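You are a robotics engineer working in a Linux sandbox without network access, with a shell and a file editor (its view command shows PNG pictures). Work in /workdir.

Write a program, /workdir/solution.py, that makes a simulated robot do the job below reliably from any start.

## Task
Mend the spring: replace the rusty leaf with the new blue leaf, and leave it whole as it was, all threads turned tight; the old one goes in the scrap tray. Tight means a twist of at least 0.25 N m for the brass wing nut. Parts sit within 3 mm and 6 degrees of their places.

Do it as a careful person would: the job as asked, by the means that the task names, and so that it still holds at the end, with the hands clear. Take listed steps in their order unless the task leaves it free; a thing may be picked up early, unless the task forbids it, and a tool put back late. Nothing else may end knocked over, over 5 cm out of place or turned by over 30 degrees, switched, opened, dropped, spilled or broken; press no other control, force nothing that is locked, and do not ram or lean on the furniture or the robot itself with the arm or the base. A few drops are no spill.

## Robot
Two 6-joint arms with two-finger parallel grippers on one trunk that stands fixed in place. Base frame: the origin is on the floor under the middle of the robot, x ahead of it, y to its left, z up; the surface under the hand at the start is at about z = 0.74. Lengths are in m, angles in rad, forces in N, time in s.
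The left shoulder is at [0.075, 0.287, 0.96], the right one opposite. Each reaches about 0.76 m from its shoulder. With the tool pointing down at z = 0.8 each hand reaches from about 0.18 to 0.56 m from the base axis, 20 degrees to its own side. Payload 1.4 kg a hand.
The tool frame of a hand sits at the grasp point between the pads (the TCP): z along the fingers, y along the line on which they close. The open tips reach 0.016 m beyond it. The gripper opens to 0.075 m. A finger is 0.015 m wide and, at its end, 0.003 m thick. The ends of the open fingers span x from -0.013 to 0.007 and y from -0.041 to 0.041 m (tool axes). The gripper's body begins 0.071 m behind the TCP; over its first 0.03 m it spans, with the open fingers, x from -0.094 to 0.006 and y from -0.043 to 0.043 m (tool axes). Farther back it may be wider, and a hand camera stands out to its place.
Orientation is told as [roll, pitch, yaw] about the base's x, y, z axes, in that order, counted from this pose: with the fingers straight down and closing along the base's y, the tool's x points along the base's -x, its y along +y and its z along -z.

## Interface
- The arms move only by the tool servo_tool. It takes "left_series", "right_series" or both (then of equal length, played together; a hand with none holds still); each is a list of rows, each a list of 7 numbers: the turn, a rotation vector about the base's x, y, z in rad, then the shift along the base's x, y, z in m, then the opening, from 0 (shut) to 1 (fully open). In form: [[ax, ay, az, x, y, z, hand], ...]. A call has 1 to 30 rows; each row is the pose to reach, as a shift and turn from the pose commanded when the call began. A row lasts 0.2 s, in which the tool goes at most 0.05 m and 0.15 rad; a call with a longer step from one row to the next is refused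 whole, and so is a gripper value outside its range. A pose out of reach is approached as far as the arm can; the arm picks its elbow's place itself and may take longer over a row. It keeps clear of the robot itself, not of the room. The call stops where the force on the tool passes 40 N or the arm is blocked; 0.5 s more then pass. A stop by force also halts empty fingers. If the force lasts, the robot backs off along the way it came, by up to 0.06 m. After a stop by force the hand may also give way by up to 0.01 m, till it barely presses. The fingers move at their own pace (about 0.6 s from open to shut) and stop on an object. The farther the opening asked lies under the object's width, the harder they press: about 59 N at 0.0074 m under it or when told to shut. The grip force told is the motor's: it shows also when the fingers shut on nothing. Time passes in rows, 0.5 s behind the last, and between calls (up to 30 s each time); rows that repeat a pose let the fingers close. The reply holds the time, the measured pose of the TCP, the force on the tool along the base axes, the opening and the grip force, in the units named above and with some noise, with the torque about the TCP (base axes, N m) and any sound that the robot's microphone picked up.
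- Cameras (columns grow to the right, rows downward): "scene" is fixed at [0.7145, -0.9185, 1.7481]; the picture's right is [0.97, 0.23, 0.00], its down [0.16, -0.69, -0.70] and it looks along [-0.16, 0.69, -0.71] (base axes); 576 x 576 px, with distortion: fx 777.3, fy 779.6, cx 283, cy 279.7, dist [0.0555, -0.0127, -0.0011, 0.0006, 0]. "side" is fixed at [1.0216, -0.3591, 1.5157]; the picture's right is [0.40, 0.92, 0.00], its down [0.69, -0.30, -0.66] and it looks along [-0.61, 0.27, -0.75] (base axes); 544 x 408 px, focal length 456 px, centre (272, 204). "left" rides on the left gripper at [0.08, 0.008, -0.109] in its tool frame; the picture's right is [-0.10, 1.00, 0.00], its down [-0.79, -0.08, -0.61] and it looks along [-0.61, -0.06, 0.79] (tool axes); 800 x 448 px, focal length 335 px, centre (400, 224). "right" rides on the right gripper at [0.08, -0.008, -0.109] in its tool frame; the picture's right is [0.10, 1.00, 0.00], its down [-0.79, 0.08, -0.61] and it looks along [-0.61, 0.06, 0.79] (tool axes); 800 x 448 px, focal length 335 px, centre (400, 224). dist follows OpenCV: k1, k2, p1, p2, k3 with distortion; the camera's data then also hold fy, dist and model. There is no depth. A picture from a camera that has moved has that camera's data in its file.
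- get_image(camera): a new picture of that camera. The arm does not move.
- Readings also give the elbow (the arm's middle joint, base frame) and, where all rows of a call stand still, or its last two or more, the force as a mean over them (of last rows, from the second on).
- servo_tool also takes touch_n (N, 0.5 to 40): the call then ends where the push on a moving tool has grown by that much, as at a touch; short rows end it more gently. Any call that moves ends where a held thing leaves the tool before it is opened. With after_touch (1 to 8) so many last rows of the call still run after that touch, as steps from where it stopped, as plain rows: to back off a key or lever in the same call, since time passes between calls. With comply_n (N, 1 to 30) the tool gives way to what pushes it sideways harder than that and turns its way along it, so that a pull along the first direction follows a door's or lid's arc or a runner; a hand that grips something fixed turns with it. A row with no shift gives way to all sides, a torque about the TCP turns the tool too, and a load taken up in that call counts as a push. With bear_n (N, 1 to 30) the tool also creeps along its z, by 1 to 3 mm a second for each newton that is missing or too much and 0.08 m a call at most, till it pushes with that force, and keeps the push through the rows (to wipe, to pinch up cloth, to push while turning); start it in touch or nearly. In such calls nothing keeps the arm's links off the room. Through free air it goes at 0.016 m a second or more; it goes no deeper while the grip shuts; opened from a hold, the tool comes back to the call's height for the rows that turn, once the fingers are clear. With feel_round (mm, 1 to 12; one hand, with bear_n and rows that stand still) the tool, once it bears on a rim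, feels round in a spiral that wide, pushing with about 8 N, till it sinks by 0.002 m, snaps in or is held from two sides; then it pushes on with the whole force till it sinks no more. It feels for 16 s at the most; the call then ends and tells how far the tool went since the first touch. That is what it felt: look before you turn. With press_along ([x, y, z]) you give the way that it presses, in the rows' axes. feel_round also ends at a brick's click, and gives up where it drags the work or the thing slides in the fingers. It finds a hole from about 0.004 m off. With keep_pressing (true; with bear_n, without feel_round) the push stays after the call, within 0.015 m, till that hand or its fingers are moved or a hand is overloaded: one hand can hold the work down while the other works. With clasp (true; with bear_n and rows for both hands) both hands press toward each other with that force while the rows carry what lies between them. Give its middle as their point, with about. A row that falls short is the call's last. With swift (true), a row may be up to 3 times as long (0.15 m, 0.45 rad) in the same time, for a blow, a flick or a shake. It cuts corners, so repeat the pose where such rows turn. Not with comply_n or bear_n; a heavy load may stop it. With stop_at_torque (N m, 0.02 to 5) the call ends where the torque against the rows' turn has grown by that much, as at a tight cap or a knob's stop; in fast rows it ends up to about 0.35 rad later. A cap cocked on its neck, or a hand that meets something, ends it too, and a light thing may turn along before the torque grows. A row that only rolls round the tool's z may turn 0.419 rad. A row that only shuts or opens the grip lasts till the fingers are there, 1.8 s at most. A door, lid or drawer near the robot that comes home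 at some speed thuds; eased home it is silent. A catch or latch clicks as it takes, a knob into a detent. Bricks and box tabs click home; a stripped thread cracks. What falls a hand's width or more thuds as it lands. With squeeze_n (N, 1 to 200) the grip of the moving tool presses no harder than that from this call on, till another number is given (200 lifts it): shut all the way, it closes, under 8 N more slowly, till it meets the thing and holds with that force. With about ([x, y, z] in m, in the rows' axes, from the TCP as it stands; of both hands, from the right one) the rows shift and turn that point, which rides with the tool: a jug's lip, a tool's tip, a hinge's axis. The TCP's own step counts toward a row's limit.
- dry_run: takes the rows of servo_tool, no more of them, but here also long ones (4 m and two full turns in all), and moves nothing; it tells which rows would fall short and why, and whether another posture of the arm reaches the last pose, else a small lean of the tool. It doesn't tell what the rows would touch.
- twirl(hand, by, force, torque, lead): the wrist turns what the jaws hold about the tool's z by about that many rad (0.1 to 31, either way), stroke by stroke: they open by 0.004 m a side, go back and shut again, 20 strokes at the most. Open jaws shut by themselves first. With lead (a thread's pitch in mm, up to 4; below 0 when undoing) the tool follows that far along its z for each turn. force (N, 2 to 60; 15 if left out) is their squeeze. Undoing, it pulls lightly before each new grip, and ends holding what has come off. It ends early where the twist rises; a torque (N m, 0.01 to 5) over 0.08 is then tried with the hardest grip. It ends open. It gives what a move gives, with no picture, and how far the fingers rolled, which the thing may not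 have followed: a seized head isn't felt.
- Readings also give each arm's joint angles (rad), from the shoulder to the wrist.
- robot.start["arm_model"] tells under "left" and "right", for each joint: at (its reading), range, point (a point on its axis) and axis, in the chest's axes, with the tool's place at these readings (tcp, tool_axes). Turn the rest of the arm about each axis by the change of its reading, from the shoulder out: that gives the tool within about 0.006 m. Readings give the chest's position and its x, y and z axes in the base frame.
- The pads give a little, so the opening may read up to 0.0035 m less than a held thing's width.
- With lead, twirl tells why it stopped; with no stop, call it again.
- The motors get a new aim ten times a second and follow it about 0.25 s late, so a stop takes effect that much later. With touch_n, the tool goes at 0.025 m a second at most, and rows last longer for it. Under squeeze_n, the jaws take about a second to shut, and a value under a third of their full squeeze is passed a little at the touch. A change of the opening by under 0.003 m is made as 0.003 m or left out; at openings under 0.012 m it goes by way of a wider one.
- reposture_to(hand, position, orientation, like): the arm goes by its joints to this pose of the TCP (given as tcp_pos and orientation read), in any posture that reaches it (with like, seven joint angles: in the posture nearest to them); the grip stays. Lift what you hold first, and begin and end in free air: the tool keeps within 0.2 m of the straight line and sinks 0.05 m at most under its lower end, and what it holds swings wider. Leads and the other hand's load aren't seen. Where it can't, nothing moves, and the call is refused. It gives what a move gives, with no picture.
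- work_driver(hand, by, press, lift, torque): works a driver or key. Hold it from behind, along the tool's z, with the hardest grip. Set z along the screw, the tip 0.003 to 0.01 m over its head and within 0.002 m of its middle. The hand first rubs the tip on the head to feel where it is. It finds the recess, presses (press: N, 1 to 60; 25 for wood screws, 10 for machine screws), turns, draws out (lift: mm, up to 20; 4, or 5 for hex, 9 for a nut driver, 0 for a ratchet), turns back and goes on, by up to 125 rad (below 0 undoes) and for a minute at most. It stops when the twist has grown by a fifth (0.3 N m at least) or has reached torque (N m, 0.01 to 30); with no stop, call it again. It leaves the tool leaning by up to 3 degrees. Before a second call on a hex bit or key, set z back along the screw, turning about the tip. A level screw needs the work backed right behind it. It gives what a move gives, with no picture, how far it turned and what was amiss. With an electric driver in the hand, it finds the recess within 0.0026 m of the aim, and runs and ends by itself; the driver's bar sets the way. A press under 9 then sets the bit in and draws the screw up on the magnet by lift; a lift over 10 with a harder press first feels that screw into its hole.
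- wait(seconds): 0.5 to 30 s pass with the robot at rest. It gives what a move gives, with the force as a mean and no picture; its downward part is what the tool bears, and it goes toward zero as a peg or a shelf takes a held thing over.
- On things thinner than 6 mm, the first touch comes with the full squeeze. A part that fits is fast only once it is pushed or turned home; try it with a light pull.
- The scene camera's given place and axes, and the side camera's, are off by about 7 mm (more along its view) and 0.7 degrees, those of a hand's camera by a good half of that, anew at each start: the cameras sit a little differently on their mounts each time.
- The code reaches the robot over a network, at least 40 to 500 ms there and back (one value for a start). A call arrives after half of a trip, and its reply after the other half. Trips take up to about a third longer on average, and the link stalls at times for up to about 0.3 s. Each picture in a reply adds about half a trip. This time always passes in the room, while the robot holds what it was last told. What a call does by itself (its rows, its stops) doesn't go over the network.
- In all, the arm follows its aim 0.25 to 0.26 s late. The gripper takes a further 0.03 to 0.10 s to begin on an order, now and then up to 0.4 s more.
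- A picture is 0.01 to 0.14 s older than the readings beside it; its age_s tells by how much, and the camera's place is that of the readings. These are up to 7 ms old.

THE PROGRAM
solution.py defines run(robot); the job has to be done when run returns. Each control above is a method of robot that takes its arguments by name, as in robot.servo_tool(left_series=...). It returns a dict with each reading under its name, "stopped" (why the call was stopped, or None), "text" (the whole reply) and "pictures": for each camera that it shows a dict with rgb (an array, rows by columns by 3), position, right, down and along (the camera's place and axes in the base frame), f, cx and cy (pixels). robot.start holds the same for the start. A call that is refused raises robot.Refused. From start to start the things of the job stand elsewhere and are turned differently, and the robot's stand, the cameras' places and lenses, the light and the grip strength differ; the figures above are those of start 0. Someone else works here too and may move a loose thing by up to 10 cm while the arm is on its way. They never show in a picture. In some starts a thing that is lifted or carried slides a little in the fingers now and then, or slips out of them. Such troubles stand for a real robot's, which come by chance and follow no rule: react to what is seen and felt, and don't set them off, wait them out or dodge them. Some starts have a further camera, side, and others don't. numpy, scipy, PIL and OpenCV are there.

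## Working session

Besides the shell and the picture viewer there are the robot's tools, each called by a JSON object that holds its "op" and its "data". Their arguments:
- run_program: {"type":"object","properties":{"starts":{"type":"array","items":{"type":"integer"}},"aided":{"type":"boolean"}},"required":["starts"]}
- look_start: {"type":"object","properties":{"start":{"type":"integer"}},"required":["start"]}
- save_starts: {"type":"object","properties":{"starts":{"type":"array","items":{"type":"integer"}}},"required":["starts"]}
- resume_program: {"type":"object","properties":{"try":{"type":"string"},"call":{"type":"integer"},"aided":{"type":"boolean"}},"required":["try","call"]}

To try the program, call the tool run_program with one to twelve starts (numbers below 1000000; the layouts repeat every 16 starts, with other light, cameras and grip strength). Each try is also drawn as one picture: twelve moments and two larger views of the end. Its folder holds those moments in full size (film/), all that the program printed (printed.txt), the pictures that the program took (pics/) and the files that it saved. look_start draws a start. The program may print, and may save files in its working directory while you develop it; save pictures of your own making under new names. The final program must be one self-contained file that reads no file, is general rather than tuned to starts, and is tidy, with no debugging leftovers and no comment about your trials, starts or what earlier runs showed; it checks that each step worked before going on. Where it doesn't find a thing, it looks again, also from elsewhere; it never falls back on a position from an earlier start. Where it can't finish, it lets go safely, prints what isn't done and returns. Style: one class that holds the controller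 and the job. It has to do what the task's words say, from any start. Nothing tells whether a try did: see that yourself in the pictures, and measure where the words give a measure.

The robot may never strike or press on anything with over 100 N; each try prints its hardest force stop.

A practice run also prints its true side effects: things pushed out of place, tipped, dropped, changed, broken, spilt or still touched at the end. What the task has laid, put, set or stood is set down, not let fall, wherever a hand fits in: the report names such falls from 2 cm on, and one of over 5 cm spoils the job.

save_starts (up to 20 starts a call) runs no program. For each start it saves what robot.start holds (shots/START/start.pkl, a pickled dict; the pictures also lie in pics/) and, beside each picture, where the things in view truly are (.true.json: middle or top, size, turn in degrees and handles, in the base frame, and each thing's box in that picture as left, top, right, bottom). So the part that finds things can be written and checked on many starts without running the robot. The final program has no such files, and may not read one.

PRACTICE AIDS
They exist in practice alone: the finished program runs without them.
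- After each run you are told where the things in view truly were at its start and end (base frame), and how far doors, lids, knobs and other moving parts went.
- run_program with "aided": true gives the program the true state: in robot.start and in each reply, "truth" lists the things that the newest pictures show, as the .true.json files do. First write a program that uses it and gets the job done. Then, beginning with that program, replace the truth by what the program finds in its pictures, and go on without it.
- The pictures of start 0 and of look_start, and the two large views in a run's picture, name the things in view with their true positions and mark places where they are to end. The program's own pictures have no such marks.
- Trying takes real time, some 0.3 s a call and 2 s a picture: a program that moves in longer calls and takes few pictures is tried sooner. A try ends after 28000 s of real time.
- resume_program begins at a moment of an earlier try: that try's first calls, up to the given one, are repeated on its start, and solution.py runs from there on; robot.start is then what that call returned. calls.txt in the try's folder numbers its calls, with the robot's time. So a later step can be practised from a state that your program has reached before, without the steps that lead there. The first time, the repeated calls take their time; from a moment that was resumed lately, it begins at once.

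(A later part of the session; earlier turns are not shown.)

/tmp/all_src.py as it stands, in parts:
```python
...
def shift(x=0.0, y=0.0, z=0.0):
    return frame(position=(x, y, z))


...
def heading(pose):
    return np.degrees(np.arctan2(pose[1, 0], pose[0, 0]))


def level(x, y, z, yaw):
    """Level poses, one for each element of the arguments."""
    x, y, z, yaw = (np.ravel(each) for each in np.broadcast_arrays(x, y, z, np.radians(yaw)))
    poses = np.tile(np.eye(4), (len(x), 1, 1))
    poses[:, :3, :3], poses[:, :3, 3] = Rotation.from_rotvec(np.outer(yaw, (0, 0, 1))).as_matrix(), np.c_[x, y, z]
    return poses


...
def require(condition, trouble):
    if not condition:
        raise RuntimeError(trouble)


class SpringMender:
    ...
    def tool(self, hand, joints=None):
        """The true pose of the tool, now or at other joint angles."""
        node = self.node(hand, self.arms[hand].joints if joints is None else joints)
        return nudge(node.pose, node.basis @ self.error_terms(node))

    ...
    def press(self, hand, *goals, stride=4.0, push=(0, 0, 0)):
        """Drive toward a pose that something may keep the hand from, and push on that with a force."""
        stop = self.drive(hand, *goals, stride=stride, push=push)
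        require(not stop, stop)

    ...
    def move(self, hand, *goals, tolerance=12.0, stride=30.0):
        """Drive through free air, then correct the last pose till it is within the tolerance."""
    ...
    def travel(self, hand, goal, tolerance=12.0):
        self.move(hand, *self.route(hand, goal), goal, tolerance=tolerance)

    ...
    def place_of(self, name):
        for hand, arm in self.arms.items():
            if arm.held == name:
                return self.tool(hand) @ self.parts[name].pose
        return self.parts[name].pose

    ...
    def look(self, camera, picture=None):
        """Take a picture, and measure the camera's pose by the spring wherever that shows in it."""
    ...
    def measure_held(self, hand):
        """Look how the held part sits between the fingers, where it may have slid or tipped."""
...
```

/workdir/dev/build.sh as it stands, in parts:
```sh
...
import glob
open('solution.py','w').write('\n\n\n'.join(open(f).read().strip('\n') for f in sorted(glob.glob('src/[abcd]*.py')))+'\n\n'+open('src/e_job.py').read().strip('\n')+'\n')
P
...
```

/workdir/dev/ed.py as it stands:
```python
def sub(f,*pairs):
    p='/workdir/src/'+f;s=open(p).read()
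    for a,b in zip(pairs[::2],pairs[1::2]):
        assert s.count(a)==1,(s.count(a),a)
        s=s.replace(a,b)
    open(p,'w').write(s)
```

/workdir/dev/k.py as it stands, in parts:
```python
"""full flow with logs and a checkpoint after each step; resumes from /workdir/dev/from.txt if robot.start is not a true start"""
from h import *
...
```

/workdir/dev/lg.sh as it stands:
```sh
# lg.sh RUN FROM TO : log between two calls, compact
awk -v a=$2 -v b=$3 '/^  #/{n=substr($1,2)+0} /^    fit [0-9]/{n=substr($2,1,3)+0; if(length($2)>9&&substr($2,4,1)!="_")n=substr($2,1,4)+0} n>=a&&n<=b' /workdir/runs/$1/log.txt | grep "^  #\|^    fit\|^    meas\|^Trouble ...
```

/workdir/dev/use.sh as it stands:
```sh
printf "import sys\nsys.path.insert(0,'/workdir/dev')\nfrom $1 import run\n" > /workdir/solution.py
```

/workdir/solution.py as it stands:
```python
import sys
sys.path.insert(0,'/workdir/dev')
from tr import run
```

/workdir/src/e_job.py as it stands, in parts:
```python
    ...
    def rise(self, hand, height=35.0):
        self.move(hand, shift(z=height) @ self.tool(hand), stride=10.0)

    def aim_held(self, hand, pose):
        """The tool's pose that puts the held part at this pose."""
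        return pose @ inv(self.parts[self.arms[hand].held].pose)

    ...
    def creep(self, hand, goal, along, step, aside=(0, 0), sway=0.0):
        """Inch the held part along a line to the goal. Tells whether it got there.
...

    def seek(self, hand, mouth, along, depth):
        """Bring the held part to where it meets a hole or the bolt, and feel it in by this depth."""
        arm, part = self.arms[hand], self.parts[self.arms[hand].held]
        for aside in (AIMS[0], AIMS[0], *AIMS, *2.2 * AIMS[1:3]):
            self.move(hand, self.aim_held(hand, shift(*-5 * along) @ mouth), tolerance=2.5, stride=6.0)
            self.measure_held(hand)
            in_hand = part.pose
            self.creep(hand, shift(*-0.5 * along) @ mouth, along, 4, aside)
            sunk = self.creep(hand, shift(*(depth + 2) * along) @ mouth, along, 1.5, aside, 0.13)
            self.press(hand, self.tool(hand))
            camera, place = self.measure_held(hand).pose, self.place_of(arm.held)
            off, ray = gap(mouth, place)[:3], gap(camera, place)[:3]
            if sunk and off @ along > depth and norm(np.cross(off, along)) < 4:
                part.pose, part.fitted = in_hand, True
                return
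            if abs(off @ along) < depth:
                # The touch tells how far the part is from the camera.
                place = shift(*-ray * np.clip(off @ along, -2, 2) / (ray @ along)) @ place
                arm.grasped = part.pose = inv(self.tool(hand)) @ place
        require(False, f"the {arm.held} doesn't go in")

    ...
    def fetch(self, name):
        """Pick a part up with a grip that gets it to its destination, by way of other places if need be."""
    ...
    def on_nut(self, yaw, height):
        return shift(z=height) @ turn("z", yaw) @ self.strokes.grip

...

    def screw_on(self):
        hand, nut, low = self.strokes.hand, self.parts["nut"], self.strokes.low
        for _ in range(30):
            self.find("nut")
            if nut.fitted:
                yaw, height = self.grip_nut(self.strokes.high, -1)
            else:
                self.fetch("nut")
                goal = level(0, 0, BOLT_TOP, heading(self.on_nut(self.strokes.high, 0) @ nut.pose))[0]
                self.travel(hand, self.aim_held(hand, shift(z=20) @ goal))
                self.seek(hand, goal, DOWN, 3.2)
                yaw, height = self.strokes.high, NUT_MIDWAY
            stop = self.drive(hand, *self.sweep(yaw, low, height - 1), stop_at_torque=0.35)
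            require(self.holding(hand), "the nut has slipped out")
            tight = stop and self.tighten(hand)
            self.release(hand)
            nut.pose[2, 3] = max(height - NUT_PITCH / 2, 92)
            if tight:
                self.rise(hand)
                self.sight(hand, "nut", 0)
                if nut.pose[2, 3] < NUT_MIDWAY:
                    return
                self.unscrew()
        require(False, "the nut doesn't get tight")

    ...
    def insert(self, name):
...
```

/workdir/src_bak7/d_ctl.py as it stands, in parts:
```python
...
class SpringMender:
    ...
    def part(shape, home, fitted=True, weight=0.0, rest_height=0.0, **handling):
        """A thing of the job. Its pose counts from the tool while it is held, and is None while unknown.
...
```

```bash
cd /workdir && sh dev/use.sh k; sh dev/lg.sh 054_start709 268 377 130 | grep "^meas\|^fit.*stand" | head -40; echo; sh dev/lg.sh 054_start709 578 654 100 | grep -v "^fit" | awk 'NR%2==0 || /meas|open/' | head -50
```

```text
fit 268 stand n 264 s0.86 a0.72 [-2.0 0.4 -0.4 | 0.34 -0.58 0.35]
meas blue leaf 0.88 (1.1 0.2 85.1 | 0.0 -0.3 179.9) 
fit 270 stand n 611 s0.80 a0.65 [-1.6 0.9 -1.1 | 0.04 -0.30 0.10]
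meas short leaf 0.84 (28.6 119.7 11.3 | -0.0 0.4 -14.8) 
fit 272 stand n 528 s0.76 a0.59 [-0.4 -1.9 -1.7 | -0.37 0.08 0.46]
meas short leaf 0.72 (29.7 121.2 11.5 | -0.0 0.3 -15.0) 
fit 286 stand n 355 s0.84 a0.62 [-1.4 -1.2 -2.3 | 0.02 -0.71 -0.16]
meas short leaf 0.73 (0.5 -53.2 129.0 | 1.1 1.4 -0.5) in hand (1.8 -0.2 6.9 | -179.3 -19.2 -179.5)
fit 288 stand n 0 s0.00 a0.00 [0.0 0.0 0.0 | 0.00 0.00 0.00]
meas short leaf 0.75 (0.2 0.2 117.3 | -0.7 -0.1 -0.0) in hand (1.7 -0.2 7.1 | -179.9 -19.0 -179.6)
fit 301 stand n 0 s0.00 a0.00 [0.0 0.0 0.0 | 0.00 0.00 0.00]
meas short leaf 0.80 (0.7 -0.5 113.9 | -0.0 -0.2 0.0) in hand (1.7 -0.2 7.2 | 179.7 -18.9 -179.6)
fit 304 stand n 0 s0.00 a0.00 [0.0 0.0 0.0 | 0.00 0.00 0.00]
meas short leaf 0.85 (-1.6 -0.6 117.9 | 0.3 0.4 -0.2) in hand (2.1 -0.1 6.4 | -180.0 -18.9 -179.6)
fit 317 stand n 0 s0.00 a0.00 [0.0 0.0 0.0 | 0.00 0.00 0.00]
meas short leaf 0.85 (1.0 -1.7 114.3 | -0.3 -0.2 -0.1) in hand (2.2 -0.1 6.4 | 179.7 -18.9 -179.6)
fit 321 stand n 0 s0.00 a0.00 [0.0 0.0 0.0 | 0.00 0.00 0.00]
meas short leaf 0.88 (-0.8 0.4 119.9 | 0.3 0.0 0.1) in hand (2.1 -0.1 6.4 | -180.0 -18.9 -179.6)
fit 334 stand n 20 s0.70 a0.60 [-0.6 0.1 0.2 | -0.14 -0.87 0.02]
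meas short leaf 0.83 (1.1 -0.5 112.1 | 0.2 -0.4 -0.1) in hand (2.3 -0.1 6.4 | 179.8 -18.8 -179.6)
fit 336 stand n 0 s0.00 a0.00 [0.0 0.0 0.0 | 0.00 0.00 0.00]
meas short leaf 0.80 (0.2 -0.2 117.3 | 0.7 -0.2 0.0) in hand (3.2 0.0 4.8 | -179.5 -18.8 -179.7)
fit 348 stand n 0 s0.00 a0.00 [0.0 0.0 0.0 | 0.00 0.00 0.00]
meas short leaf 0.80 (2.4 0.7 115.5 | 0.1 -0.3 0.1) in hand (3.2 0.1 4.9 | -179.7 -18.8 -179.7)
fit 350 stand n 0 s0.00 a0.00 [0.0 0.0 0.0 | 0.00 0.00 0.00]
meas short leaf 0.71 (-0.0 -1.0 118.0 | 0.2 0.1 -0.3) in hand (2.4 -0.3 6.3 | -179.3 -18.9 -179.5)
fit 363 stand n 73 s0.77 a0.75 [-0.6 0.7 1.9 | 0.24 -0.19 -0.08]
meas short leaf 0.78 (0.1 -0.2 107.7 | 0.2 0.1 0.1) in hand (2.4 -0.1 6.1 | -179.2 -18.9 -179.7)
fit 377 stand n 315 s0.82 a0.71 [1.4 -0.6 -0.7 | 0.10 -0.18 0.25]
meas short leaf 0.76 (-0.5 0.2 93.6 | -0.5 0.6 -0.1) 

#579 r -> (242 -194 19) off [0.6 0.8 1.2] F [-0 1 5] w 31.0 
#581 r -> (242 -194 19) off [0.5 0.7 1.0] F [-2 1 6] w 31.0 
#582 open right 0 -> 13.2 f 56
#583 r -> (243 -196 55) off [-0.5 -2.2 -3.3] F [ 0 -0 -2] w 13.2 
#585 r -> (108 -95 98) off [0.5 -2.0 -1.7] F [ 0 -3 -0] w 13.2 
meas right pin 0.69 (108.6 -96.5 82.3 | 2.7 -0.4 0.2) in hand (8.2 0.5 11.4 | 152.0 0.1 -90.4)
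#589 r -> (109 -90 98) off [0.9 -1.1 -0.5] F [ 1 -5 0] w 12.9 
#591 r -> (109 -88 98) off [-0.2 -1.6 -0.9] F [ 0 -1 1] w 12.9 
#593 r -> (109 -87 99) off [-0.4 0.5 -0.8] F [-0 -4 -0] w 12.9 
#595 r -> (108 -83 98) off [0.3 -1.1 -1.1] F [-0 -3 1] w 12.9 
#597 r -> (108 -81 98) off [-0.1 -1.0 -0.0] F [-1 -3 -1] w 12.9 
#599 r -> (110 -80 98) off [0.7 -1.4 -0.7] F [-2 -7 1] w 12.9 
#601 r -> (108 -81 97) off [-0.0 0.0 0.0] F [ 0 -3 0] w 12.9 
meas right pin 0.68 (108.2 -83.6 83.3 | 0.2 0.0 0.5) in hand (8.0 0.3 11.1 | 152.3 -0.5 -90.9)
#603 r -> (109 -75 98) off [-0.6 -1.4 -2.5] F [-0 -4 -0] w 12.9 
#605 r -> (109 -64 98) off [0.0 -1.5 -1.9] F [-1 -4 -1] w 12.9 
#607 r -> (109 -55 98) off [0.3 -1.4 -2.3] F [-1 -9 -1] w 12.9 
#609 r -> (109 -51 98) off [0.0 -1.1 -1.6] F [ 0 -5 -1] w 12.9 
#611 r -> (109 -48 98) off [0.0 -4.3 -2.1] F [-0 -4 -0] w 12.9 
#613 r -> (109 -46 99) off [-0.3 -1.0 -2.2] F [-0 -6 -0] w 12.9 
#615 r -> (108 -43 98) off [0.2 -2.1 -2.0] F [ 0 -5 -1] w 12.9 
#617 r -> (108 -41 98) off [0.6 -0.7 -1.1] F [-0 -5 -1] w 12.9 
#619 r -> (109 -39 98) off [-1.0 1.6 -0.7] F [ 1 -1 -5] w 12.9 
#621 r -> (109 -38 96) off [0.3 -1.4 -1.2] F [-1 2 -0] w 12.9 
#622 open right 31 -> 31.0 f 0
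#623 r -> (110 -38 129) off [1.1 -0.3 -3.5] F [-1 -0 -2] w 31.0 
#625 l -> (40 -30 145) off [1.3 -0.7 -0.7] F [0 1 3] w 60.1 
meas right pin 0.68 (107.9 -45.9 82.2 | 1.5 -1.2 -1.1) 
#627 l -> (-265 91 265) off [0.6 2.8 1.8] F [ 2 1 -0] w 60.1 
meas right pin 0.90 (107.9 -43.5 82.4 | -0.6 1.1 0.4) 
#631 open right 0 -> 12.9 f 56
#633 r -> (108 -40 97) off [-1.0 0.5 -0.7] F [ 1 -2 -3] w 12.9 
#635 r -> (108 -41 94) off [0.7 -1.0 -0.5] F [ 0 1 -1] w 12.9 
#636 open right 31 -> 31.0 f 0
#637 r -> (109 -42 129) off [0.3 -1.7 -3.1] F [-1 -1 -2] w 31.0 
#639 l -> (40 -30 145) off [0.6 1.2 1.6] F [0 1 1] w 60.1 
meas right pin 0.72 (108.2 -44.2 82.4 | 1.7 -2.4 -1.1) 
#641 l -> (-265 91 264) off [-0.7 -1.0 -0.4] F [ 1 -0 -0] w 60.1 
meas right pin 0.86 (108.1 -42.1 82.4 | -0.6 0.0 0.3) 
#645 r -> (108 -42 95) off [0.5 1.0 0.3] F [-1 -2 0] w 31.0 
#646 open right 0 -> 12.9 f 56
#647 r -> (108 -40 97) off [-1.3 1.9 -0.7] F [ 2 -1 -3] w 12.9 
#649 r -> (108 -38 95) off [0.4 -0.7 -0.3] F [-0 2 0] w 12.9 
#650 open right 31 -> 31.0 f 0
#651 r -> (109 -39 129) off [0.3 -0.9 -3.7] F [ 0 -0 -1] w 31.0 
#653 l -> (40 -30 145) off [-0.0 -1.3 0.9] F [-1 -0 0] w 60.1 
meas right pin 0.65 (108.2 -42.7 82.5 | 1.6 -3.1 0.1) 
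=== step 12 put the rusty leaf in the tray
```

```bash
cd /workdir && cat > /tmp/e2.py <<'E'
import sys;sys.path.insert(0,'/workdir/dev')
from ed import sub
sub('e_job.py',
'''    def seek(self, hand, mouth, along, depth):
''','''    def ease_off(self, hand, mouth):
        """Stop pushing and look. Gives how far the held part is from the mouth, and the line of sight to it."""
        self.press(hand, self.tool(hand))
        camera, place = self.measure_held(hand).pose, self.place_of(self.arms[hand].held)
        return gap(mouth, place)[:3], gap(camera, place)[:3]

    def correct_held(self, hand, step):
        """Move the held part's pose by what a touch has shown: a picture doesn't tell its distance well."""
        arm = self.arms[hand]
        arm.grasped = self.parts[arm.held].pose = inv(self.tool(hand)) @ shift(*step) @ self.place_of(arm.held)

    def seek(self, hand, mouth, along, depth):
''',
'''            self.press(hand, self.tool(hand))
            camera, place = self.measure_held(hand).pose, self.place_of(arm.held)
            off, ray = gap(mouth, place)[:3], gap(camera, place)[:3]
            if sunk''','''            off, ray = self.ease_off(hand, mouth)
            if sunk''',
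'''                # The touch tells how far the part is from the camera.
                place = shift(*-ray * np.clip(off @ along, -2, 2) / (ray @ along)) @ place
                arm.grasped = part.pose = inv(self.tool(hand)) @ place
''','''                self.correct_held(hand, -ray / (ray @ along) * np.clip(off @ along, -2, 2))
''',
'''    def screw_on(self):
''','''    def start_nut(self):
        """Set the nut on the bolt. It sinks only a little, so its rim first feels how high the bolt's top is."""
        hand = self.fetch("nut")[0]
        top = level(0, 0, BOLT_TOP, heading(self.on_nut(self.strokes.high, 0) @ self.parts["nut"].pose))[0]
        self.travel(hand, self.aim_held(hand, top @ shift(y=7, z=20)))
        self.move(hand, self.aim_held(hand, top @ shift(y=7, z=7)), tolerance=2.5, stride=6.0)
        self.measure_held(hand)
        self.creep(hand, top @ shift(y=7, z=-7), DOWN, 2.5)
        off, ray = self.ease_off(hand, top)
        require(abs(off[2]) < 6, "the nut has missed the bolt")
        self.correct_held(hand, -ray / ray[2] * off[2])
        self.rise(hand, 6)
        self.seek(hand, top, DOWN, 1.7)

    def screw_on(self):
''',
'''                self.fetch("nut")
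                goal = level(0, 0, BOLT_TOP, heading(self.on_nut(self.strokes.high, 0) @ nut.pose))[0]
                self.travel(hand, self.aim_held(hand, shift(z=20) @ goal))
                self.seek(hand, goal, DOWN, 3.2)
''','''                self.start_nut()
''')
E
python3 /tmp/e2.py && grep -n "17 \* along" src/e_job.py && for r in 054_start705 054_start707 054_start702 054_start700 052_start605 052_start601; do grep -h "checkpoint 9 " runs/$r/log.txt; done; cat dev/drop.txt
```

```text
95:            if left < 1 or behind > max(9 + 2 * step, 17 * along @ INWARD):
== checkpoint 9 call 297
== checkpoint 9 call 296
== checkpoint 9 call 320
== checkpoint 9 call 282
== checkpoint 9 call 324
== checkpoint 9 call 341
0 0
```

```bash
cd /workdir && printf "/workdir/runs/054_start705/cp_9.pkl 9 10\n" > dev/from.txt
```

```text
(no output)
```

{"op": "resume_program", "data": {"try": "054_start705", "call": 297}}

```text
start 705: the program ran to its end; ended at 1011 s after 148 calls; force stops 0; side effects: none; picture: runs/057_start705/film.png
truly, at the start (base frame, m): long black leaf middle [0.435, 0.223, 0.804], turned -45.0 degrees; blue leaf middle [0.24, 0.177, 0.749], turned -36.0 degrees; short black leaf middle [0.435, 0.223, 0.826], turned -45.0 degrees; red clip pin middle [0.354, 0.294, 0.824], turned -45.0 degrees; red clip pin middle [0.507, 0.142, 0.824], turned -45.0 degrees; brass wing nut middle [0.435, 0.223, 0.844], turned -45.0 degrees; rusty leaf middle [0.435, 0.223, 0.815], turned -45.0 degrees; scrap top [0.53, -0.064, 0.744], turned -45.0 degrees; scrap tray middle [0.53, -0.064, 0.752], turned -45.0 degrees; leaflet middle [0.594, 0.416, 0.873], turned -63.0 degrees
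truly, at the end (base frame, m): long black leaf middle [0.435, 0.223, 0.804], turned -45.0 degrees; blue leaf middle [0.435, 0.223, 0.815], turned -45.0 degrees; short black leaf middle [0.434, 0.223, 0.826], turned -45.0 degrees; red clip pin middle [0.401, 0.141, 0.747], turned -135.0 degrees; red clip pin middle [0.532, 0.232, 0.747], turned -150.0 degrees; brass wing nut middle [0.435, 0.223, 0.844], turned 41.0 degrees; rusty leaf middle [0.518, -0.053, 0.753], turned -45.0 degrees; scrap top [0.53, -0.064, 0.744], turned -45.0 degrees; leaflet middle [0.594, 0.416, 0.873], turned -63.0 degrees; scrap tray middle [0.53, -0.064, 0.752], turned -45.0 degrees
9:#445 t=1010 real=252
```

```bash
cd /workdir && sh dev/lg.sh 057_start705 304 345 130 | grep -v "^fit"
```

```text
#304 l -> (-210 95 55) off [-0.8 -1.6 -1.3] F [-0 -2 -3] w 19.8 
#305 l -> (-5 -5 146) off [0.5 -1.4 -2.3] F [-1 -0 0] w 19.8 
#306 l -> (-5 -5 133) off [0.5 0.9 -0.4] F [0 0 0] w 19.8 
meas nut 0.84 (-5.0 -2.2 114.2 | 0.7 -0.7 125.8) in hand (4.5 -0.0 19.6 | -179.1 -13.8 179.5)
#308 l -> (-6 -4 132) off [-0.0 -0.3 -2.1] F [ 3 0 -1] w 19.8 
#309 l -> (-6 -4 127) off [-0.6 0.0 0.7] F [3 1 0] w 19.8 
#310 l -> (-6 -4 125) off [0.3 -0.0 1.1] F [-4 -2 1] w 19.8 
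#311 l -> (-6 -4 124) off [0.1 0.4 2.4] F [-3 -2 2] w 19.8 
#312 l -> (-6 -4 124) off [0.4 0.1 2.5] F [-2 -0 4] w 19.8 
#313 l -> (-6 -4 124) off [0.3 0.3 2.4] F [-1 -0 4] w 19.8 
#314 l -> (-6 -4 124) off [0.3 0.4 2.5] F [-2 -1 5] w 19.8 
#315 l -> (-6 -4 124) off [0.6 0.1 2.5] F [-1 -1 6] w 19.8 
#316 l -> (-6 -4 124) off [0.4 0.4 2.5] F [-2 -2 7] w 19.8 
#317 l -> (-5 -4 126) off [-0.1 0.2 0.2] F [-1 -0 2] w 19.8 
meas nut 0.82 (-5.6 -3.2 106.0 | 0.1 0.1 125.1) in hand (4.4 0.0 19.7 | -178.8 -13.8 179.6)
#319 l -> (-6 -4 132) off [-0.7 0.1 -1.0] F [-1 -1 -2] w 19.8 
#320 l -> (-0 -0 131) off [0.1 -0.1 -0.9] F [-4 -2 -1] w 19.8 
meas nut 0.80 (0.3 0.7 110.7 | 0.1 2.9 125.1) in hand (4.7 0.0 19.3 | -178.7 -16.6 179.4)
#322 l -> (0 -1 127) off [0.6 0.9 0.9] F [-0 0 1] w 19.8 
#323 l -> (0 -1 126) off [-0.5 -0.8 -0.6] F [-2 -1 -0] w 19.8 
#324 l -> (0 -1 124) off [-0.1 0.5 0.4] F [ 0 -1 0] w 19.8 
#325 l -> (0 -1 123) off [-0.3 0.3 -0.3] F [1 1 3] w 19.8 
#326 l -> (-0 -1 123) off [-0.1 0.3 -0.0] F [3 2 3] w 19.8 
meas nut 0.72 (-0.5 1.3 103.0 | -0.5 -0.7 124.9) in hand (4.7 -0.0 19.2 | -179.0 -16.0 179.4)
#328 l -> (-1 1 115) off [1.8 -1.6 4.8] F [-2 -4 1] w 19.8 
#329 l -> (1 -0 120) off [0.2 -0.2 0.1] F [-0 -2 -1] w 19.8 
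#330 open left 62 -> 62.1 f 0
#332 l -> (1 -1 140) off [0.5 1.2 3.0] F [0 0 1] w 62.1 
meas nut 0.85 (-0.1 0.3 101.9 | -0.3 -0.4 -54.1) 
#334 l -> (-0 0 123) off [1.0 0.0 0.8] F [ 1 -0 -0] w 62.1 
#335 open left 0 -> 19.8 f 53
#336 l -> (-1 1 121) off [0.6 -0.4 -0.8] F [-2 -3 -0] w 19.8 
#337 l -> (-0 1 120) off [0.1 -0.2 -0.0] F [-2 -2 0] w 19.8 
#338 open left 62 -> 61.5 f 0
#340 l -> (1 -1 146) off [0.6 0.9 0.5] F [1 1 1] w 61.5 
meas nut 0.82 (-0.2 -0.1 101.9 | 0.2 0.6 127.0) 
#342 l -> (1 -2 123) off [-0.2 -0.6 -0.8] F [-1 0 1] w 61.5 
#343 open left 0 -> 19.8 f 53
#344 l -> (-1 1 121) off [-0.3 -0.2 -2.5] F [-2 -3 -2] w 19.8 
#345 l -> (-1 1 118) off [0.3 0.3 -0.1] F [-1 -2 0] w 19.8 
```

```bash
cd /workdir && sed -i 's/self.seek(hand, top, DOWN, 1.7)/self.seek(hand, top, DOWN, 1.4)/' src/e_job.py && echo "0.35 3" > dev/drop.txt && sh dev/use.sh k && python3 -c "import solution"
```

```text
(no output)
```

{"op": "run_program", "data": {"starts": [800,801,802,803,804,805,806,807,808,809,810,811]}}

```text
start 800: the program ran to its end; ended at 1905 s after 832 calls; force stops 0; side effects: none; picture: runs/058_start800/film.png
truly, at the start (base frame, m): long black leaf middle [0.47, 0.046, 0.804], turned -45.0 degrees; blue leaf middle [0.281, 0.096, 0.749], turned -50.0 degrees; short black leaf middle [0.47, 0.046, 0.826], turned -45.0 degrees; red clip pin middle [0.389, 0.118, 0.824], turned -45.0 degrees; red clip pin middle [0.542, -0.035, 0.824], turned -45.0 degrees; brass wing nut middle [0.47, 0.046, 0.844], turned -45.0 degrees; rusty leaf middle [0.47, 0.046, 0.815], turned -45.0 degrees; scrap top [0.566, -0.24, 0.744], turned -45.0 degrees; scrap tray middle [0.566, -0.24, 0.752], turned -45.0 degrees
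truly, at the end (base frame, m): long black leaf middle [0.47, 0.046, 0.804], turned -45.0 degrees; blue leaf middle [0.47, 0.046, 0.815], turned -45.0 degrees; short black leaf middle [0.47, 0.046, 0.826], turned -45.0 degrees; red clip pin middle [0.389, 0.118, 0.824], turned -46.0 degrees; red clip pin middle [0.542, -0.035, 0.824], turned -45.0 degrees; brass wing nut middle [0.47, 0.046, 0.844], turned -157.0 degrees; rusty leaf middle [0.55, -0.229, 0.753], turned -41.0 degrees; scrap top [0.566, -0.24, 0.744], turned -45.0 degrees; scrap tray middle [0.566, -0.24, 0.752], turned -45.0 degrees; leaflet middle [0.69, 0.267, 0.873], turned -39.0 degrees
0:#13 1:#13 2:#29 3:#47 [#169 DROP nut at [ -1.  -1. 103.]] [#170 dropped] [#185 DROP nut at [ -1.  -1. 102.]] [#186 dropped] [#202 DROP nut at [-25.  29. 126.]] [#203 dropped] 4:#209 5:#231 [#243 stopped in row 4 (left hand): the held thing left the tool; the commanded pose is now the ] 6:#272 7:#303 8:#335 [#470 the nut is not where it was in the hand] [#495 stopped in row 9 (left hand): the held thing left the tool; the commanded pose is now the ] [#522 no hand can get at the nut] 9:#717 10:#788 11:#831 12:#831 13:#832 t=1904 real=1487

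start 801: the program ran to its end; ended at 819 s after 317 calls; force stops 0; side effects: none; picture: runs/058_start801/film.png
truly, at the start (base frame, m): long black leaf middle [0.435, 0.223, 0.804], turned -45.0 degrees; blue leaf middle [0.24, 0.177, 0.749], turned -36.0 degrees; short black leaf middle [0.435, 0.223, 0.826], turned -45.0 degrees; red clip pin middle [0.354, 0.294, 0.824], turned -45.0 degrees; red clip pin middle [0.507, 0.142, 0.824], turned -45.0 degrees; brass wing nut middle [0.435, 0.223, 0.844], turned -45.0 degrees; rusty leaf middle [0.435, 0.223, 0.815], turned -45.0 degrees; scrap top [0.53, -0.064, 0.744], turned -45.0 degrees; scrap tray middle [0.53, -0.064, 0.752], turned -45.0 degrees; leaflet middle [0.594, 0.416, 0.873], turned -63.0 degrees
truly, at the end (base frame, m): long black leaf middle [0.435, 0.223, 0.804], turned -45.0 degrees; blue leaf middle [0.271, 0.203, 0.749], turned -56.0 degrees; short black leaf middle [0.435, 0.223, 0.826], turned -45.0 degrees; red clip pin middle [0.388, 0.167, 0.747], turned -121.0 degrees; red clip pin middle [0.474, 0.127, 0.749], turned -143.0 degrees; brass wing nut middle [0.435, 0.223, 0.853], turned 74.0 degrees; rusty leaf middle [0.435, 0.223, 0.815], turned -45.0 degrees; scrap top [0.53, -0.064, 0.744], turned -45.0 degrees; leaflet middle [0.594, 0.416, 0.873], turned -63.0 degrees
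0:#13 1:#27 2:#42 [#50 DROP right pin at [ 105. -107.   81.]] [#51 dropped] 3:#57 [#161 DROP nut at [ -0.  -1. 101.]] [#162 dropped] [#174 DROP nut at [ -2.  -2. 117.]] [#175 dropped] [#189 stopped in row 12 (left hand): the held thing left the tool; the commanded pose is now the] [#202 stopped in row 16 (left hand): the held thing left the tool; the commanded pose is now the] [#218 stopped in row 16 (left hand): the held thing left the tool; the commanded pose is now the] [#226 the nut is not where it was] [#237 stopped in row 16 (left hand): the held thing left the tool; the commanded pose is now the] [#253 stopped in row 16 (left hand): the held thing left the tool; the commanded pose is now the] [#267 stopped in row 16 (left hand): the held thing left the tool; the commanded pose is now the] [#283 stopped in row 16 (left hand): the held thing left the tool; the commanded pose is now the] [#299 stopped in row 16 (left hand): the held thing left the tool; the commanded pose is now the] [#312 stopped in row 16 (left hand): the held thing left the tool; the commanded pose is now the] t=819 real=680

start 802: the program ran to its end; ended at 768 s after 291 calls; force stops 0; side effects: none; picture: runs/058_start802/film.png
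truly, at the start (base frame, m): long black leaf middle [0.4, 0.187, 0.804], turned -45.0 degrees; blue leaf middle [0.267, 0.146, 0.749], turned -37.0 degrees; short black leaf middle [0.4, 0.187, 0.826], turned -45.0 degrees; red clip pin middle [0.318, 0.259, 0.824], turned -45.0 degrees; red clip pin middle [0.471, 0.106, 0.824], turned -45.0 degrees; brass wing nut middle [0.4, 0.187, 0.844], turned -45.0 degrees; rusty leaf middle [0.4, 0.187, 0.815], turned -45.0 degrees; scrap top [0.495, -0.099, 0.744], turned -45.0 degrees; leaflet middle [0.5, 0.342, 0.873], turned -57.0 degrees; scrap tray middle [0.495, -0.099, 0.752], turned -45.0 degrees
truly, at the end (base frame, m): long black leaf middle [0.4, 0.187, 0.804], turned -45.0 degrees; blue leaf middle [0.297, 0.145, 0.749], turned -47.0 degrees; short black leaf middle [0.271, 0.061, 0.746], turned -45.0 degrees; red clip pin middle [0.269, 0.208, 0.763], turned -48.0 degrees; red clip pin middle [0.434, 0.07, 0.748], turned -44.0 degrees; brass wing nut middle [0.271, 0.435, 0.752], turned 105.0 degrees; rusty leaf middle [0.484, -0.089, 0.753], turned -45.0 degrees; scrap top [0.495, -0.099, 0.744], turned -45.0 degrees; leaflet middle [0.5, 0.342, 0.873], turned -57.0 degrees; scrap tray middle [0.495, -0.099, 0.752], turned -45.0 degrees
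0:#13 1:#27 [#32 DROP left pin at [-109. -107.   82.]] [#33 dropped] 2:#39 [#45 DROP right pin at [ 108. -105.   77.]] [#46 dropped] 3:#52 [#124 DROP nut at [ -1.  -2. 100.]] [#125 dropped] 4:#191 5:#209 6:#229 [#229 no hand can get at the blue leaf] [#235 no hand can get at the blue leaf] [#240 no hand can get at the blue leaf] [#245 no hand can get at the blue leaf] [#251 no hand can get at the blue leaf] [#257 no hand can get at the blue leaf] [#262 no hand can get at the blue leaf] [#268 no hand can get at the blue leaf] [#274 no hand can get at the blue leaf] [#279 no hand can get at the blue leaf] [#284 no hand can get at the blue leaf] [#289 no hand can get at the blue leaf] t=768 real=744

start 803: the program ran to its end; ended at 1205 s after 599 calls; force stops 0; side effects: none; picture: runs/058_start803/film.png
truly, at the start (base frame, m): long black leaf middle [0.47, 0.258, 0.804], turned -45.0 degrees; blue leaf middle [0.209, 0.439, 0.749], turned -51.0 degrees; short black leaf middle [0.47, 0.258, 0.826], turned -45.0 degrees; red clip pin middle [0.389, 0.33, 0.824], turned -45.0 degrees; red clip pin middle [0.542, 0.177, 0.824], turned -45.0 degrees; brass wing nut middle [0.47, 0.258, 0.844], turned -45.0 degrees; rusty leaf middle [0.47, 0.258, 0.815], turned -45.0 degrees; scrap top [0.566, -0.028, 0.744], turned -45.0 degrees; scrap tray middle [0.566, -0.028, 0.752], turned -45.0 degrees; leaflet middle [0.561, 0.487, 0.873], turned -66.0 degrees
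truly, at the end (base frame, m): long black leaf middle [0.47, 0.258, 0.804], turned -45.0 degrees; blue leaf middle [0.47, 0.258, 0.815], turned -45.0 degrees; short black leaf middle [0.47, 0.259, 0.826], turned -45.0 degrees; red clip pin middle [0.389, 0.33, 0.824], turned -44.0 degrees; red clip pin middle [0.541, 0.176, 0.824], turned -44.0 degrees; brass wing nut middle [0.47, 0.258, 0.844], turned 55.0 degrees; rusty leaf middle [0.552, -0.016, 0.753], turned -45.0 degrees; scrap top [0.566, -0.028, 0.744], turned -45.0 degrees; leaflet middle [0.561, 0.487, 0.873], turned -66.0 degrees
0:#13 1:#13 [#19 DROP left pin at [-108. -106.   82.]] [#20 dropped] 2:#26 3:#42 [#132 DROP nut at [-2. -1. 99.]] [#133 dropped] [#145 DROP nut at [ -0.  -2. 100.]] [#146 dropped] 4:#189 5:#210 6:#230 7:#279 8:#308 9:#486 10:#550 11:#598 12:#598 13:#599 t=1205 real=1030

start 804: the program ran to its end; ended at 1341 s after 576 calls; force stops 0; side effects: none; picture: runs/058_start804/film.png
truly, at the start (base frame, m): long black leaf middle [0.435, 0.223, 0.804], turned -45.0 degrees; blue leaf middle [0.305, 0.289, 0.749], turned -139.0 degrees; short black leaf middle [0.435, 0.223, 0.826], turned -45.0 degrees; red clip pin middle [0.354, 0.294, 0.824], turned -45.0 degrees; red clip pin middle [0.507, 0.142, 0.824], turned -45.0 degrees; brass wing nut middle [0.435, 0.223, 0.844], turned -45.0 degrees; rusty leaf middle [0.435, 0.223, 0.815], turned -45.0 degrees; scrap top [0.53, -0.064, 0.744], turned -45.0 degrees; scrap tray middle [0.53, -0.064, 0.752], turned -45.0 degrees; leaflet middle [0.662, 0.426, 0.873], turned -35.0 degrees
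truly, at the end (base frame, m): long black leaf middle [0.435, 0.223, 0.804], turned -45.0 degrees; blue leaf middle [0.435, 0.223, 0.815], turned 135.0 degrees; short black leaf middle [0.435, 0.223, 0.826], turned -45.0 degrees; red clip pin middle [0.354, 0.295, 0.824], turned -45.0 degrees; red clip pin middle [0.506, 0.142, 0.824], turned -151.0 degrees; brass wing nut middle [0.435, 0.223, 0.844], turned 42.0 degrees; rusty leaf middle [0.521, -0.054, 0.753], turned -45.0 degrees; scrap top [0.53, -0.064, 0.744], turned -45.0 degrees; leaflet middle [0.662, 0.426, 0.873], turned -35.0 degrees
0:#13 1:#28 2:#43 [#49 DROP right pin at [  82. -124.  122.]] [#50 dropped] 3:#56 [#130 DROP nut at [ -1.  -2. 100.]] [#131 dropped] [#155 DROP nut at [ -2.  -1. 102.]] [#156 dropped] 4:#189 5:#206 6:#226 7:#285 8:#328 9:#480 10:#518 11:#575 12:#575 13:#576 t=1341 real=1133

start 805: the program ran to its end; ended at 1245 s after 579 calls; force stops 0; side effects: none; picture: runs/058_start805/film.png
truly, at the start (base frame, m): long black leaf middle [0.4, 0.117, 0.804], turned -45.0 degrees; blue leaf middle [0.277, 0.191, 0.749], turned 37.0 degrees; short black leaf middle [0.4, 0.117, 0.826], turned -45.0 degrees; red clip pin middle [0.318, 0.188, 0.824], turned -45.0 degrees; red clip pin middle [0.471, 0.036, 0.824], turned -45.0 degrees; brass wing nut middle [0.4, 0.117, 0.844], turned -45.0 degrees; rusty leaf middle [0.4, 0.117, 0.815], turned -45.0 degrees; scrap top [0.426, -0.066, 0.744], turned 144.0 degrees; scrap tray middle [0.426, -0.066, 0.752], turned 144.0 degrees; leaflet middle [0.524, 0.385, 0.873], turned -43.0 degrees
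truly, at the end (base frame, m): long black leaf middle [0.4, 0.117, 0.804], turned -45.0 degrees; blue leaf middle [0.399, 0.117, 0.815], turned 135.0 degrees; short black leaf middle [0.399, 0.117, 0.826], turned -45.0 degrees; red clip pin middle [0.318, 0.188, 0.824], turned -45.0 degrees; red clip pin middle [0.471, 0.036, 0.824], turned -45.0 degrees; brass wing nut middle [0.4, 0.117, 0.844], turned 28.0 degrees; rusty leaf middle [0.416, -0.06, 0.753], turned -40.0 degrees; scrap top [0.426, -0.066, 0.744], turned 144.0 degrees; leaflet middle [0.524, 0.385, 0.873], turned -43.0 degrees; scrap tray middle [0.426, -0.066, 0.752], turned 144.0 degrees
0:#13 1:#28 [#34 DROP left pin at [-110. -101.   82.]] [#35 dropped] 2:#41 3:#59 [#142 DROP nut at [ -1.  -1. 101.]] [#143 dropped] [#165 DROP nut at [ -1.  -1. 103.]] [#166 dropped] 4:#189 5:#207 6:#227 7:#262 8:#294 9:#447 10:#515 11:#578 12:#578 13:#579 t=1244 real=1049

start 806: the program ran to its end; ended at 1365 s after 571 calls; force stops 0; side effects: none; picture: runs/058_start806/film.png
truly, at the start (base frame, m): long black leaf middle [0.47, 0.046, 0.804], turned -45.0 degrees; blue leaf middle [0.255, 0.145, 0.749], turned -39.0 degrees; short black leaf middle [0.47, 0.046, 0.826], turned -45.0 degrees; red clip pin middle [0.389, 0.118, 0.824], turned -45.0 degrees; red clip pin middle [0.542, -0.035, 0.824], turned -45.0 degrees; brass wing nut middle [0.47, 0.046, 0.844], turned -45.0 degrees; rusty leaf middle [0.47, 0.046, 0.815], turned -45.0 degrees; scrap top [0.566, -0.24, 0.744], turned -45.0 degrees; scrap tray middle [0.566, -0.24, 0.752], turned -45.0 degrees
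truly, at the end (base frame, m): long black leaf middle [0.47, 0.046, 0.804], turned -45.0 degrees; blue leaf middle [0.47, 0.046, 0.815], turned -45.0 degrees; short black leaf middle [0.47, 0.046, 0.826], turned -45.0 degrees; red clip pin middle [0.427, -0.034, 0.747], turned 19.0 degrees; red clip pin middle [0.435, -0.078, 0.747], turned 141.0 degrees; brass wing nut middle [0.47, 0.046, 0.844], turned 30.0 degrees; rusty leaf middle [0.552, -0.231, 0.753], turned 139.0 degrees; scrap top [0.566, -0.24, 0.744], turned -45.0 degrees; scrap tray middle [0.566, -0.24, 0.752], turned -45.0 degrees
0:#13 1:#27 2:#44 [#49 DROP right pin at [ 108. -107.   80.]] [#50 dropped] 3:#56 [#181 DROP nut at [ -1.  -3. 105.]] [#182 dropped] 4:#207 [#214 DROP short leaf at [-153.   67.  129.]] [#215 dropped] 5:#223 6:#275 7:#312 8:#369 9:#530 [#530 no hand can get at the left pin] [#534 no hand can get at the left pin] [#537 no hand can get at the left pin] [#540 no hand can get at the left pin] [#543 no hand can get at the left pin] [#547 no hand can get at the left pin] [#550 no hand can get at the left pin] [#553 no hand can get at the left pin] [#558 no hand can get at the left pin] [#562 no hand can get at the left pin] [#566 no hand can get at the left pin] [#569 no hand can get at the left pin] t=1364 real=1165

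start 807: the program ran to its end; ended at 1233 s after 583 calls; force stops 0; side effects: none; picture: runs/058_start807/film.png
truly, at the start (base frame, m): long black leaf middle [0.435, 0.152, 0.804], turned -45.0 degrees; blue leaf middle [0.343, 0.187, 0.749], turned -132.0 degrees; short black leaf middle [0.435, 0.152, 0.826], turned -45.0 degrees; red clip pin middle [0.354, 0.224, 0.824], turned -45.0 degrees; red clip pin middle [0.507, 0.071, 0.824], turned -45.0 degrees; brass wing nut middle [0.435, 0.152, 0.844], turned -45.0 degrees; rusty leaf middle [0.435, 0.152, 0.815], turned -45.0 degrees; scrap top [0.53, -0.134, 0.744], turned -45.0 degrees; scrap tray middle [0.53, -0.134, 0.752], turned -45.0 degrees; leaflet middle [0.614, 0.338, 0.873], turned -46.0 degrees
truly, at the end (base frame, m): long black leaf middle [0.435, 0.152, 0.804], turned -45.0 degrees; blue leaf middle [0.435, 0.152, 0.815], turned -45.0 degrees; short black leaf middle [0.436, 0.152, 0.826], turned -45.0 degrees; red clip pin middle [0.354, 0.224, 0.824], turned -45.0 degrees; red clip pin middle [0.507, 0.071, 0.824], turned -45.0 degrees; brass wing nut middle [0.435, 0.152, 0.844], turned 38.0 degrees; rusty leaf middle [0.523, -0.127, 0.753], turned -45.0 degrees; scrap top [0.53, -0.134, 0.744], turned -45.0 degrees; leaflet middle [0.614, 0.338, 0.873], turned -46.0 degrees; scrap tray middle [0.53, -0.134, 0.752], turned -45.0 degrees
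0:#13 1:#29 [#35 DROP left pin at [-48. -96.  65.]] [#36 dropped] 2:#42 3:#58 [#126 DROP nut at [ -1.  -1. 100.]] [#127 dropped] 4:#192 [#198 DROP short leaf at [ -1.  -0. 124.]] [#199 dropped] 5:#225 6:#252 7:#282 8:#320 9:#484 10:#537 11:#582 12:#582 13:#583 t=1233 real=1029

start 808: the program ran to its end; ended at 1164 s after 550 calls; force stops 0; side effects: none; picture: runs/058_start808/film.png
truly, at the start (base frame, m): long black leaf middle [0.399, 0.188, 0.804], turned -45.0 degrees; blue leaf middle [0.348, 0.264, 0.749], turned -133.0 degrees; short black leaf middle [0.399, 0.188, 0.826], turned -45.0 degrees; red clip pin middle [0.318, 0.259, 0.824], turned -45.0 degrees; red clip pin middle [0.471, 0.107, 0.824], turned -45.0 degrees; brass wing nut middle [0.399, 0.188, 0.844], turned -45.0 degrees; rusty leaf middle [0.399, 0.188, 0.815], turned -45.0 degrees; scrap top [0.495, -0.099, 0.744], turned -45.0 degrees; scrap tray middle [0.495, -0.099, 0.752], turned -45.0 degrees; leaflet middle [0.651, 0.403, 0.873], turned -46.0 degrees
truly, at the end (base frame, m): long black leaf middle [0.399, 0.187, 0.804], turned -45.0 degrees; blue leaf middle [0.399, 0.187, 0.815], turned 135.0 degrees; short black leaf middle [0.399, 0.188, 0.826], turned -45.0 degrees; red clip pin middle [0.318, 0.259, 0.824], turned -45.0 degrees; red clip pin middle [0.471, 0.107, 0.824], turned 33.0 degrees; brass wing nut middle [0.399, 0.188, 0.844], turned 37.0 degrees; rusty leaf middle [0.488, -0.09, 0.753], turned -45.0 degrees; scrap top [0.495, -0.099, 0.744], turned -45.0 degrees; leaflet middle [0.651, 0.403, 0.873], turned -46.0 degrees; scrap tray middle [0.495, -0.099, 0.752], turned -45.0 degrees
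0:#13 1:#28 2:#43 [#48 DROP right pin at [108. -95.  82.]] [#49 dropped] 3:#55 [#131 DROP nut at [ 0. -2. 98.]] [#132 dropped] [#166 DROP nut at [ -1.  -2. 102.]] [#167 dropped] 4:#191 5:#208 6:#227 7:#258 8:#287 9:#436 10:#490 11:#549 12:#549 13:#550 t=1164 real=1035

start 809: the program ran to its end; ended at 1453 s after 649 calls; force stops 0; side effects: none; picture: runs/058_start809/film.png
truly, at the start (base frame, m): long black leaf middle [0.47, 0.117, 0.804], turned -45.0 degrees; blue leaf middle [0.263, 0.12, 0.749], turned -48.0 degrees; short black leaf middle [0.47, 0.117, 0.826], turned -45.0 degrees; red clip pin middle [0.389, 0.189, 0.824], turned -45.0 degrees; red clip pin middle [0.542, 0.036, 0.824], turned -45.0 degrees; brass wing nut middle [0.47, 0.117, 0.844], turned -45.0 degrees; rusty leaf middle [0.47, 0.117, 0.815], turned -45.0 degrees; scrap top [0.566, -0.169, 0.744], turned -45.0 degrees; leaflet middle [0.58, 0.308, 0.873], turned -25.0 degrees; scrap tray middle [0.566, -0.169, 0.752], turned -45.0 degrees
truly, at the end (base frame, m): long black leaf middle [0.47, 0.117, 0.804], turned -45.0 degrees; blue leaf middle [0.47, 0.117, 0.815], turned -45.0 degrees; short black leaf middle [0.47, 0.116, 0.826], turned -45.0 degrees; red clip pin middle [0.389, 0.188, 0.824], turned 135.0 degrees; red clip pin middle [0.542, 0.036, 0.824], turned -128.0 degrees; brass wing nut middle [0.47, 0.117, 0.844], turned 35.0 degrees; rusty leaf middle [0.558, -0.158, 0.753], turned 139.0 degrees; scrap top [0.566, -0.169, 0.744], turned -45.0 degrees; leaflet middle [0.582, 0.308, 0.873], turned -26.0 degrees; scrap tray middle [0.566, -0.169, 0.752], turned -45.0 degrees
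0:#13 [#17 the blue leaf is not where it was] [#31 DROP blue leaf at [-84. -86.  23.]] [#32 dropped] 1:#40 [#46 DROP left pin at [-109.  -97.   81.]] [#47 dropped] 2:#53 [#63 DROP right pin at [ -85. -108.   98.]] [#64 dropped] 3:#71 4:#195 5:#214 6:#255 7:#288 8:#396 9:#552 10:#605 11:#648 12:#648 13:#649 t=1453 real=1200

start 810: the program ran to its end; ended at 1641 s after 726 calls; force stops 0; side effects: none; picture: runs/058_start810/film.png
truly, at the start (base frame, m): long black leaf middle [0.47, 0.046, 0.804], turned -45.0 degrees; blue leaf middle [0.259, 0.111, 0.749], turned -38.0 degrees; short black leaf middle [0.47, 0.046, 0.826], turned -45.0 degrees; red clip pin middle [0.389, 0.118, 0.824], turned -45.0 degrees; red clip pin middle [0.542, -0.035, 0.824], turned -45.0 degrees; brass wing nut middle [0.47, 0.046, 0.844], turned -45.0 degrees; rusty leaf middle [0.47, 0.046, 0.815], turned -45.0 degrees; scrap top [0.566, -0.24, 0.744], turned -45.0 degrees; scrap tray middle [0.566, -0.24, 0.752], turned -45.0 degrees; leaflet middle [0.594, 0.259, 0.873], turned -45.0 degrees
truly, at the end (base frame, m): long black leaf middle [0.47, 0.046, 0.804], turned -45.0 degrees; blue leaf middle [0.47, 0.047, 0.815], turned -45.0 degrees; short black leaf middle [0.469, 0.046, 0.826], turned -45.0 degrees; red clip pin middle [0.388, 0.117, 0.824], turned -45.0 degrees; red clip pin middle [0.542, -0.034, 0.824], turned -45.0 degrees; brass wing nut middle [0.47, 0.046, 0.844], turned -153.0 degrees; rusty leaf middle [0.549, -0.227, 0.753], turned -41.0 degrees; scrap top [0.566, -0.24, 0.744], turned -45.0 degrees; leaflet middle [0.594, 0.259, 0.873], turned -45.0 degrees; scrap tray middle [0.566, -0.24, 0.752], turned -45.0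 degrees
0:#13 [#23 something is in the right hand's way] 1:#40 2:#58 [#64 DROP right pin at [  70. -132.  117.]] [#65 dropped] 3:#71 4:#247 5:#264 [#271 DROP rusty leaf at [ -44. -194.   46.]] [#272 dropped] [#288 DROP rusty leaf at [ -46. -197.   53.]] [#289 dropped] 6:#320 7:#352 8:#380 [#387 stopped in row 9 (left hand): the held thing left the tool; the commanded pose is now the ] [#433 the nut is not where it was] 9:#626 10:#682 11:#725 12:#725 13:#726 t=1641 real=1277

start 811: the program ran to its end; ended at 1579 s after 720 calls; force stops 0; side effects: none; picture: runs/058_start811/film.png
truly, at the start (base frame, m): long black leaf middle [0.4, 0.258, 0.804], turned -45.0 degrees; blue leaf middle [0.169, 0.404, 0.749], turned -62.0 degrees; short black leaf middle [0.4, 0.258, 0.826], turned -45.0 degrees; red clip pin middle [0.318, 0.33, 0.824], turned -45.0 degrees; red clip pin middle [0.471, 0.177, 0.824], turned -45.0 degrees; brass wing nut middle [0.4, 0.258, 0.844], turned -45.0 degrees; rusty leaf middle [0.4, 0.258, 0.815], turned -45.0 degrees; scrap top [0.422, 0.081, 0.744], turned -43.0 degrees; leaflet middle [0.491, 0.47, 0.873], turned -65.0 degrees; scrap tray middle [0.422, 0.081, 0.752], turned -43.0 degrees
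truly, at the end (base frame, m): long black leaf middle [0.4, 0.258, 0.804], turned -45.0 degrees; blue leaf middle [0.4, 0.259, 0.815], turned -45.0 degrees; short black leaf middle [0.4, 0.258, 0.826], turned -45.0 degrees; red clip pin middle [0.318, 0.33, 0.824], turned -45.0 degrees; red clip pin middle [0.428, 0.121, 0.762], turned 164.0 degrees; brass wing nut middle [0.4, 0.258, 0.844], turned 51.0 degrees; rusty leaf middle [0.428, 0.065, 0.756], turned -44.0 degrees; scrap top [0.422, 0.081, 0.744], turned -43.0 degrees; leaflet middle [0.491, 0.47, 0.873], turned -65.0 degrees; scrap tray middle [0.422, 0.081, 0.752], turned -43.0 degrees
0:#13 [#17 the blue leaf is not where it was] [#27 something is in the left hand's way] [#36 something is in the left hand's way] [#45 something is in the left hand's way] [#54 something is in the left hand's way] [#63 something is in the left hand's way] [#72 something is in the left hand's way] [#81 something is in the left hand's way] [#89 something is in the left hand's way] 1:#110 [#121 DROP left pin at [-109.  -92.   82.]] [#122 dropped] 2:#128 [#138 DROP right pin at [ 107. -107.  122.]] [#139 dropped] 3:#145 [#242 DROP nut at [ -2.  -2. 101.]] [#243 dropped] 4:#277 5:#302 6:#326 7:#367 8:#401 9:#557 10:#626 [#626 no hand can get at the right pin] [#633 no hand can get at the right pin] [#640 no hand can get at the right pin] [#646 no hand can get at the right pin] [#653 no hand can get at the right pin] [#658 no hand can get at the right pin] [#665 no hand can get at the right pin] [#670 no hand can get at the right pin] [#673 no hand can get at the right pin] [#692 no hand can get at the right pin] [#711 no hand can get at the right pin] [#718 no hand can get at the right pin] t=1578 real=1319
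```

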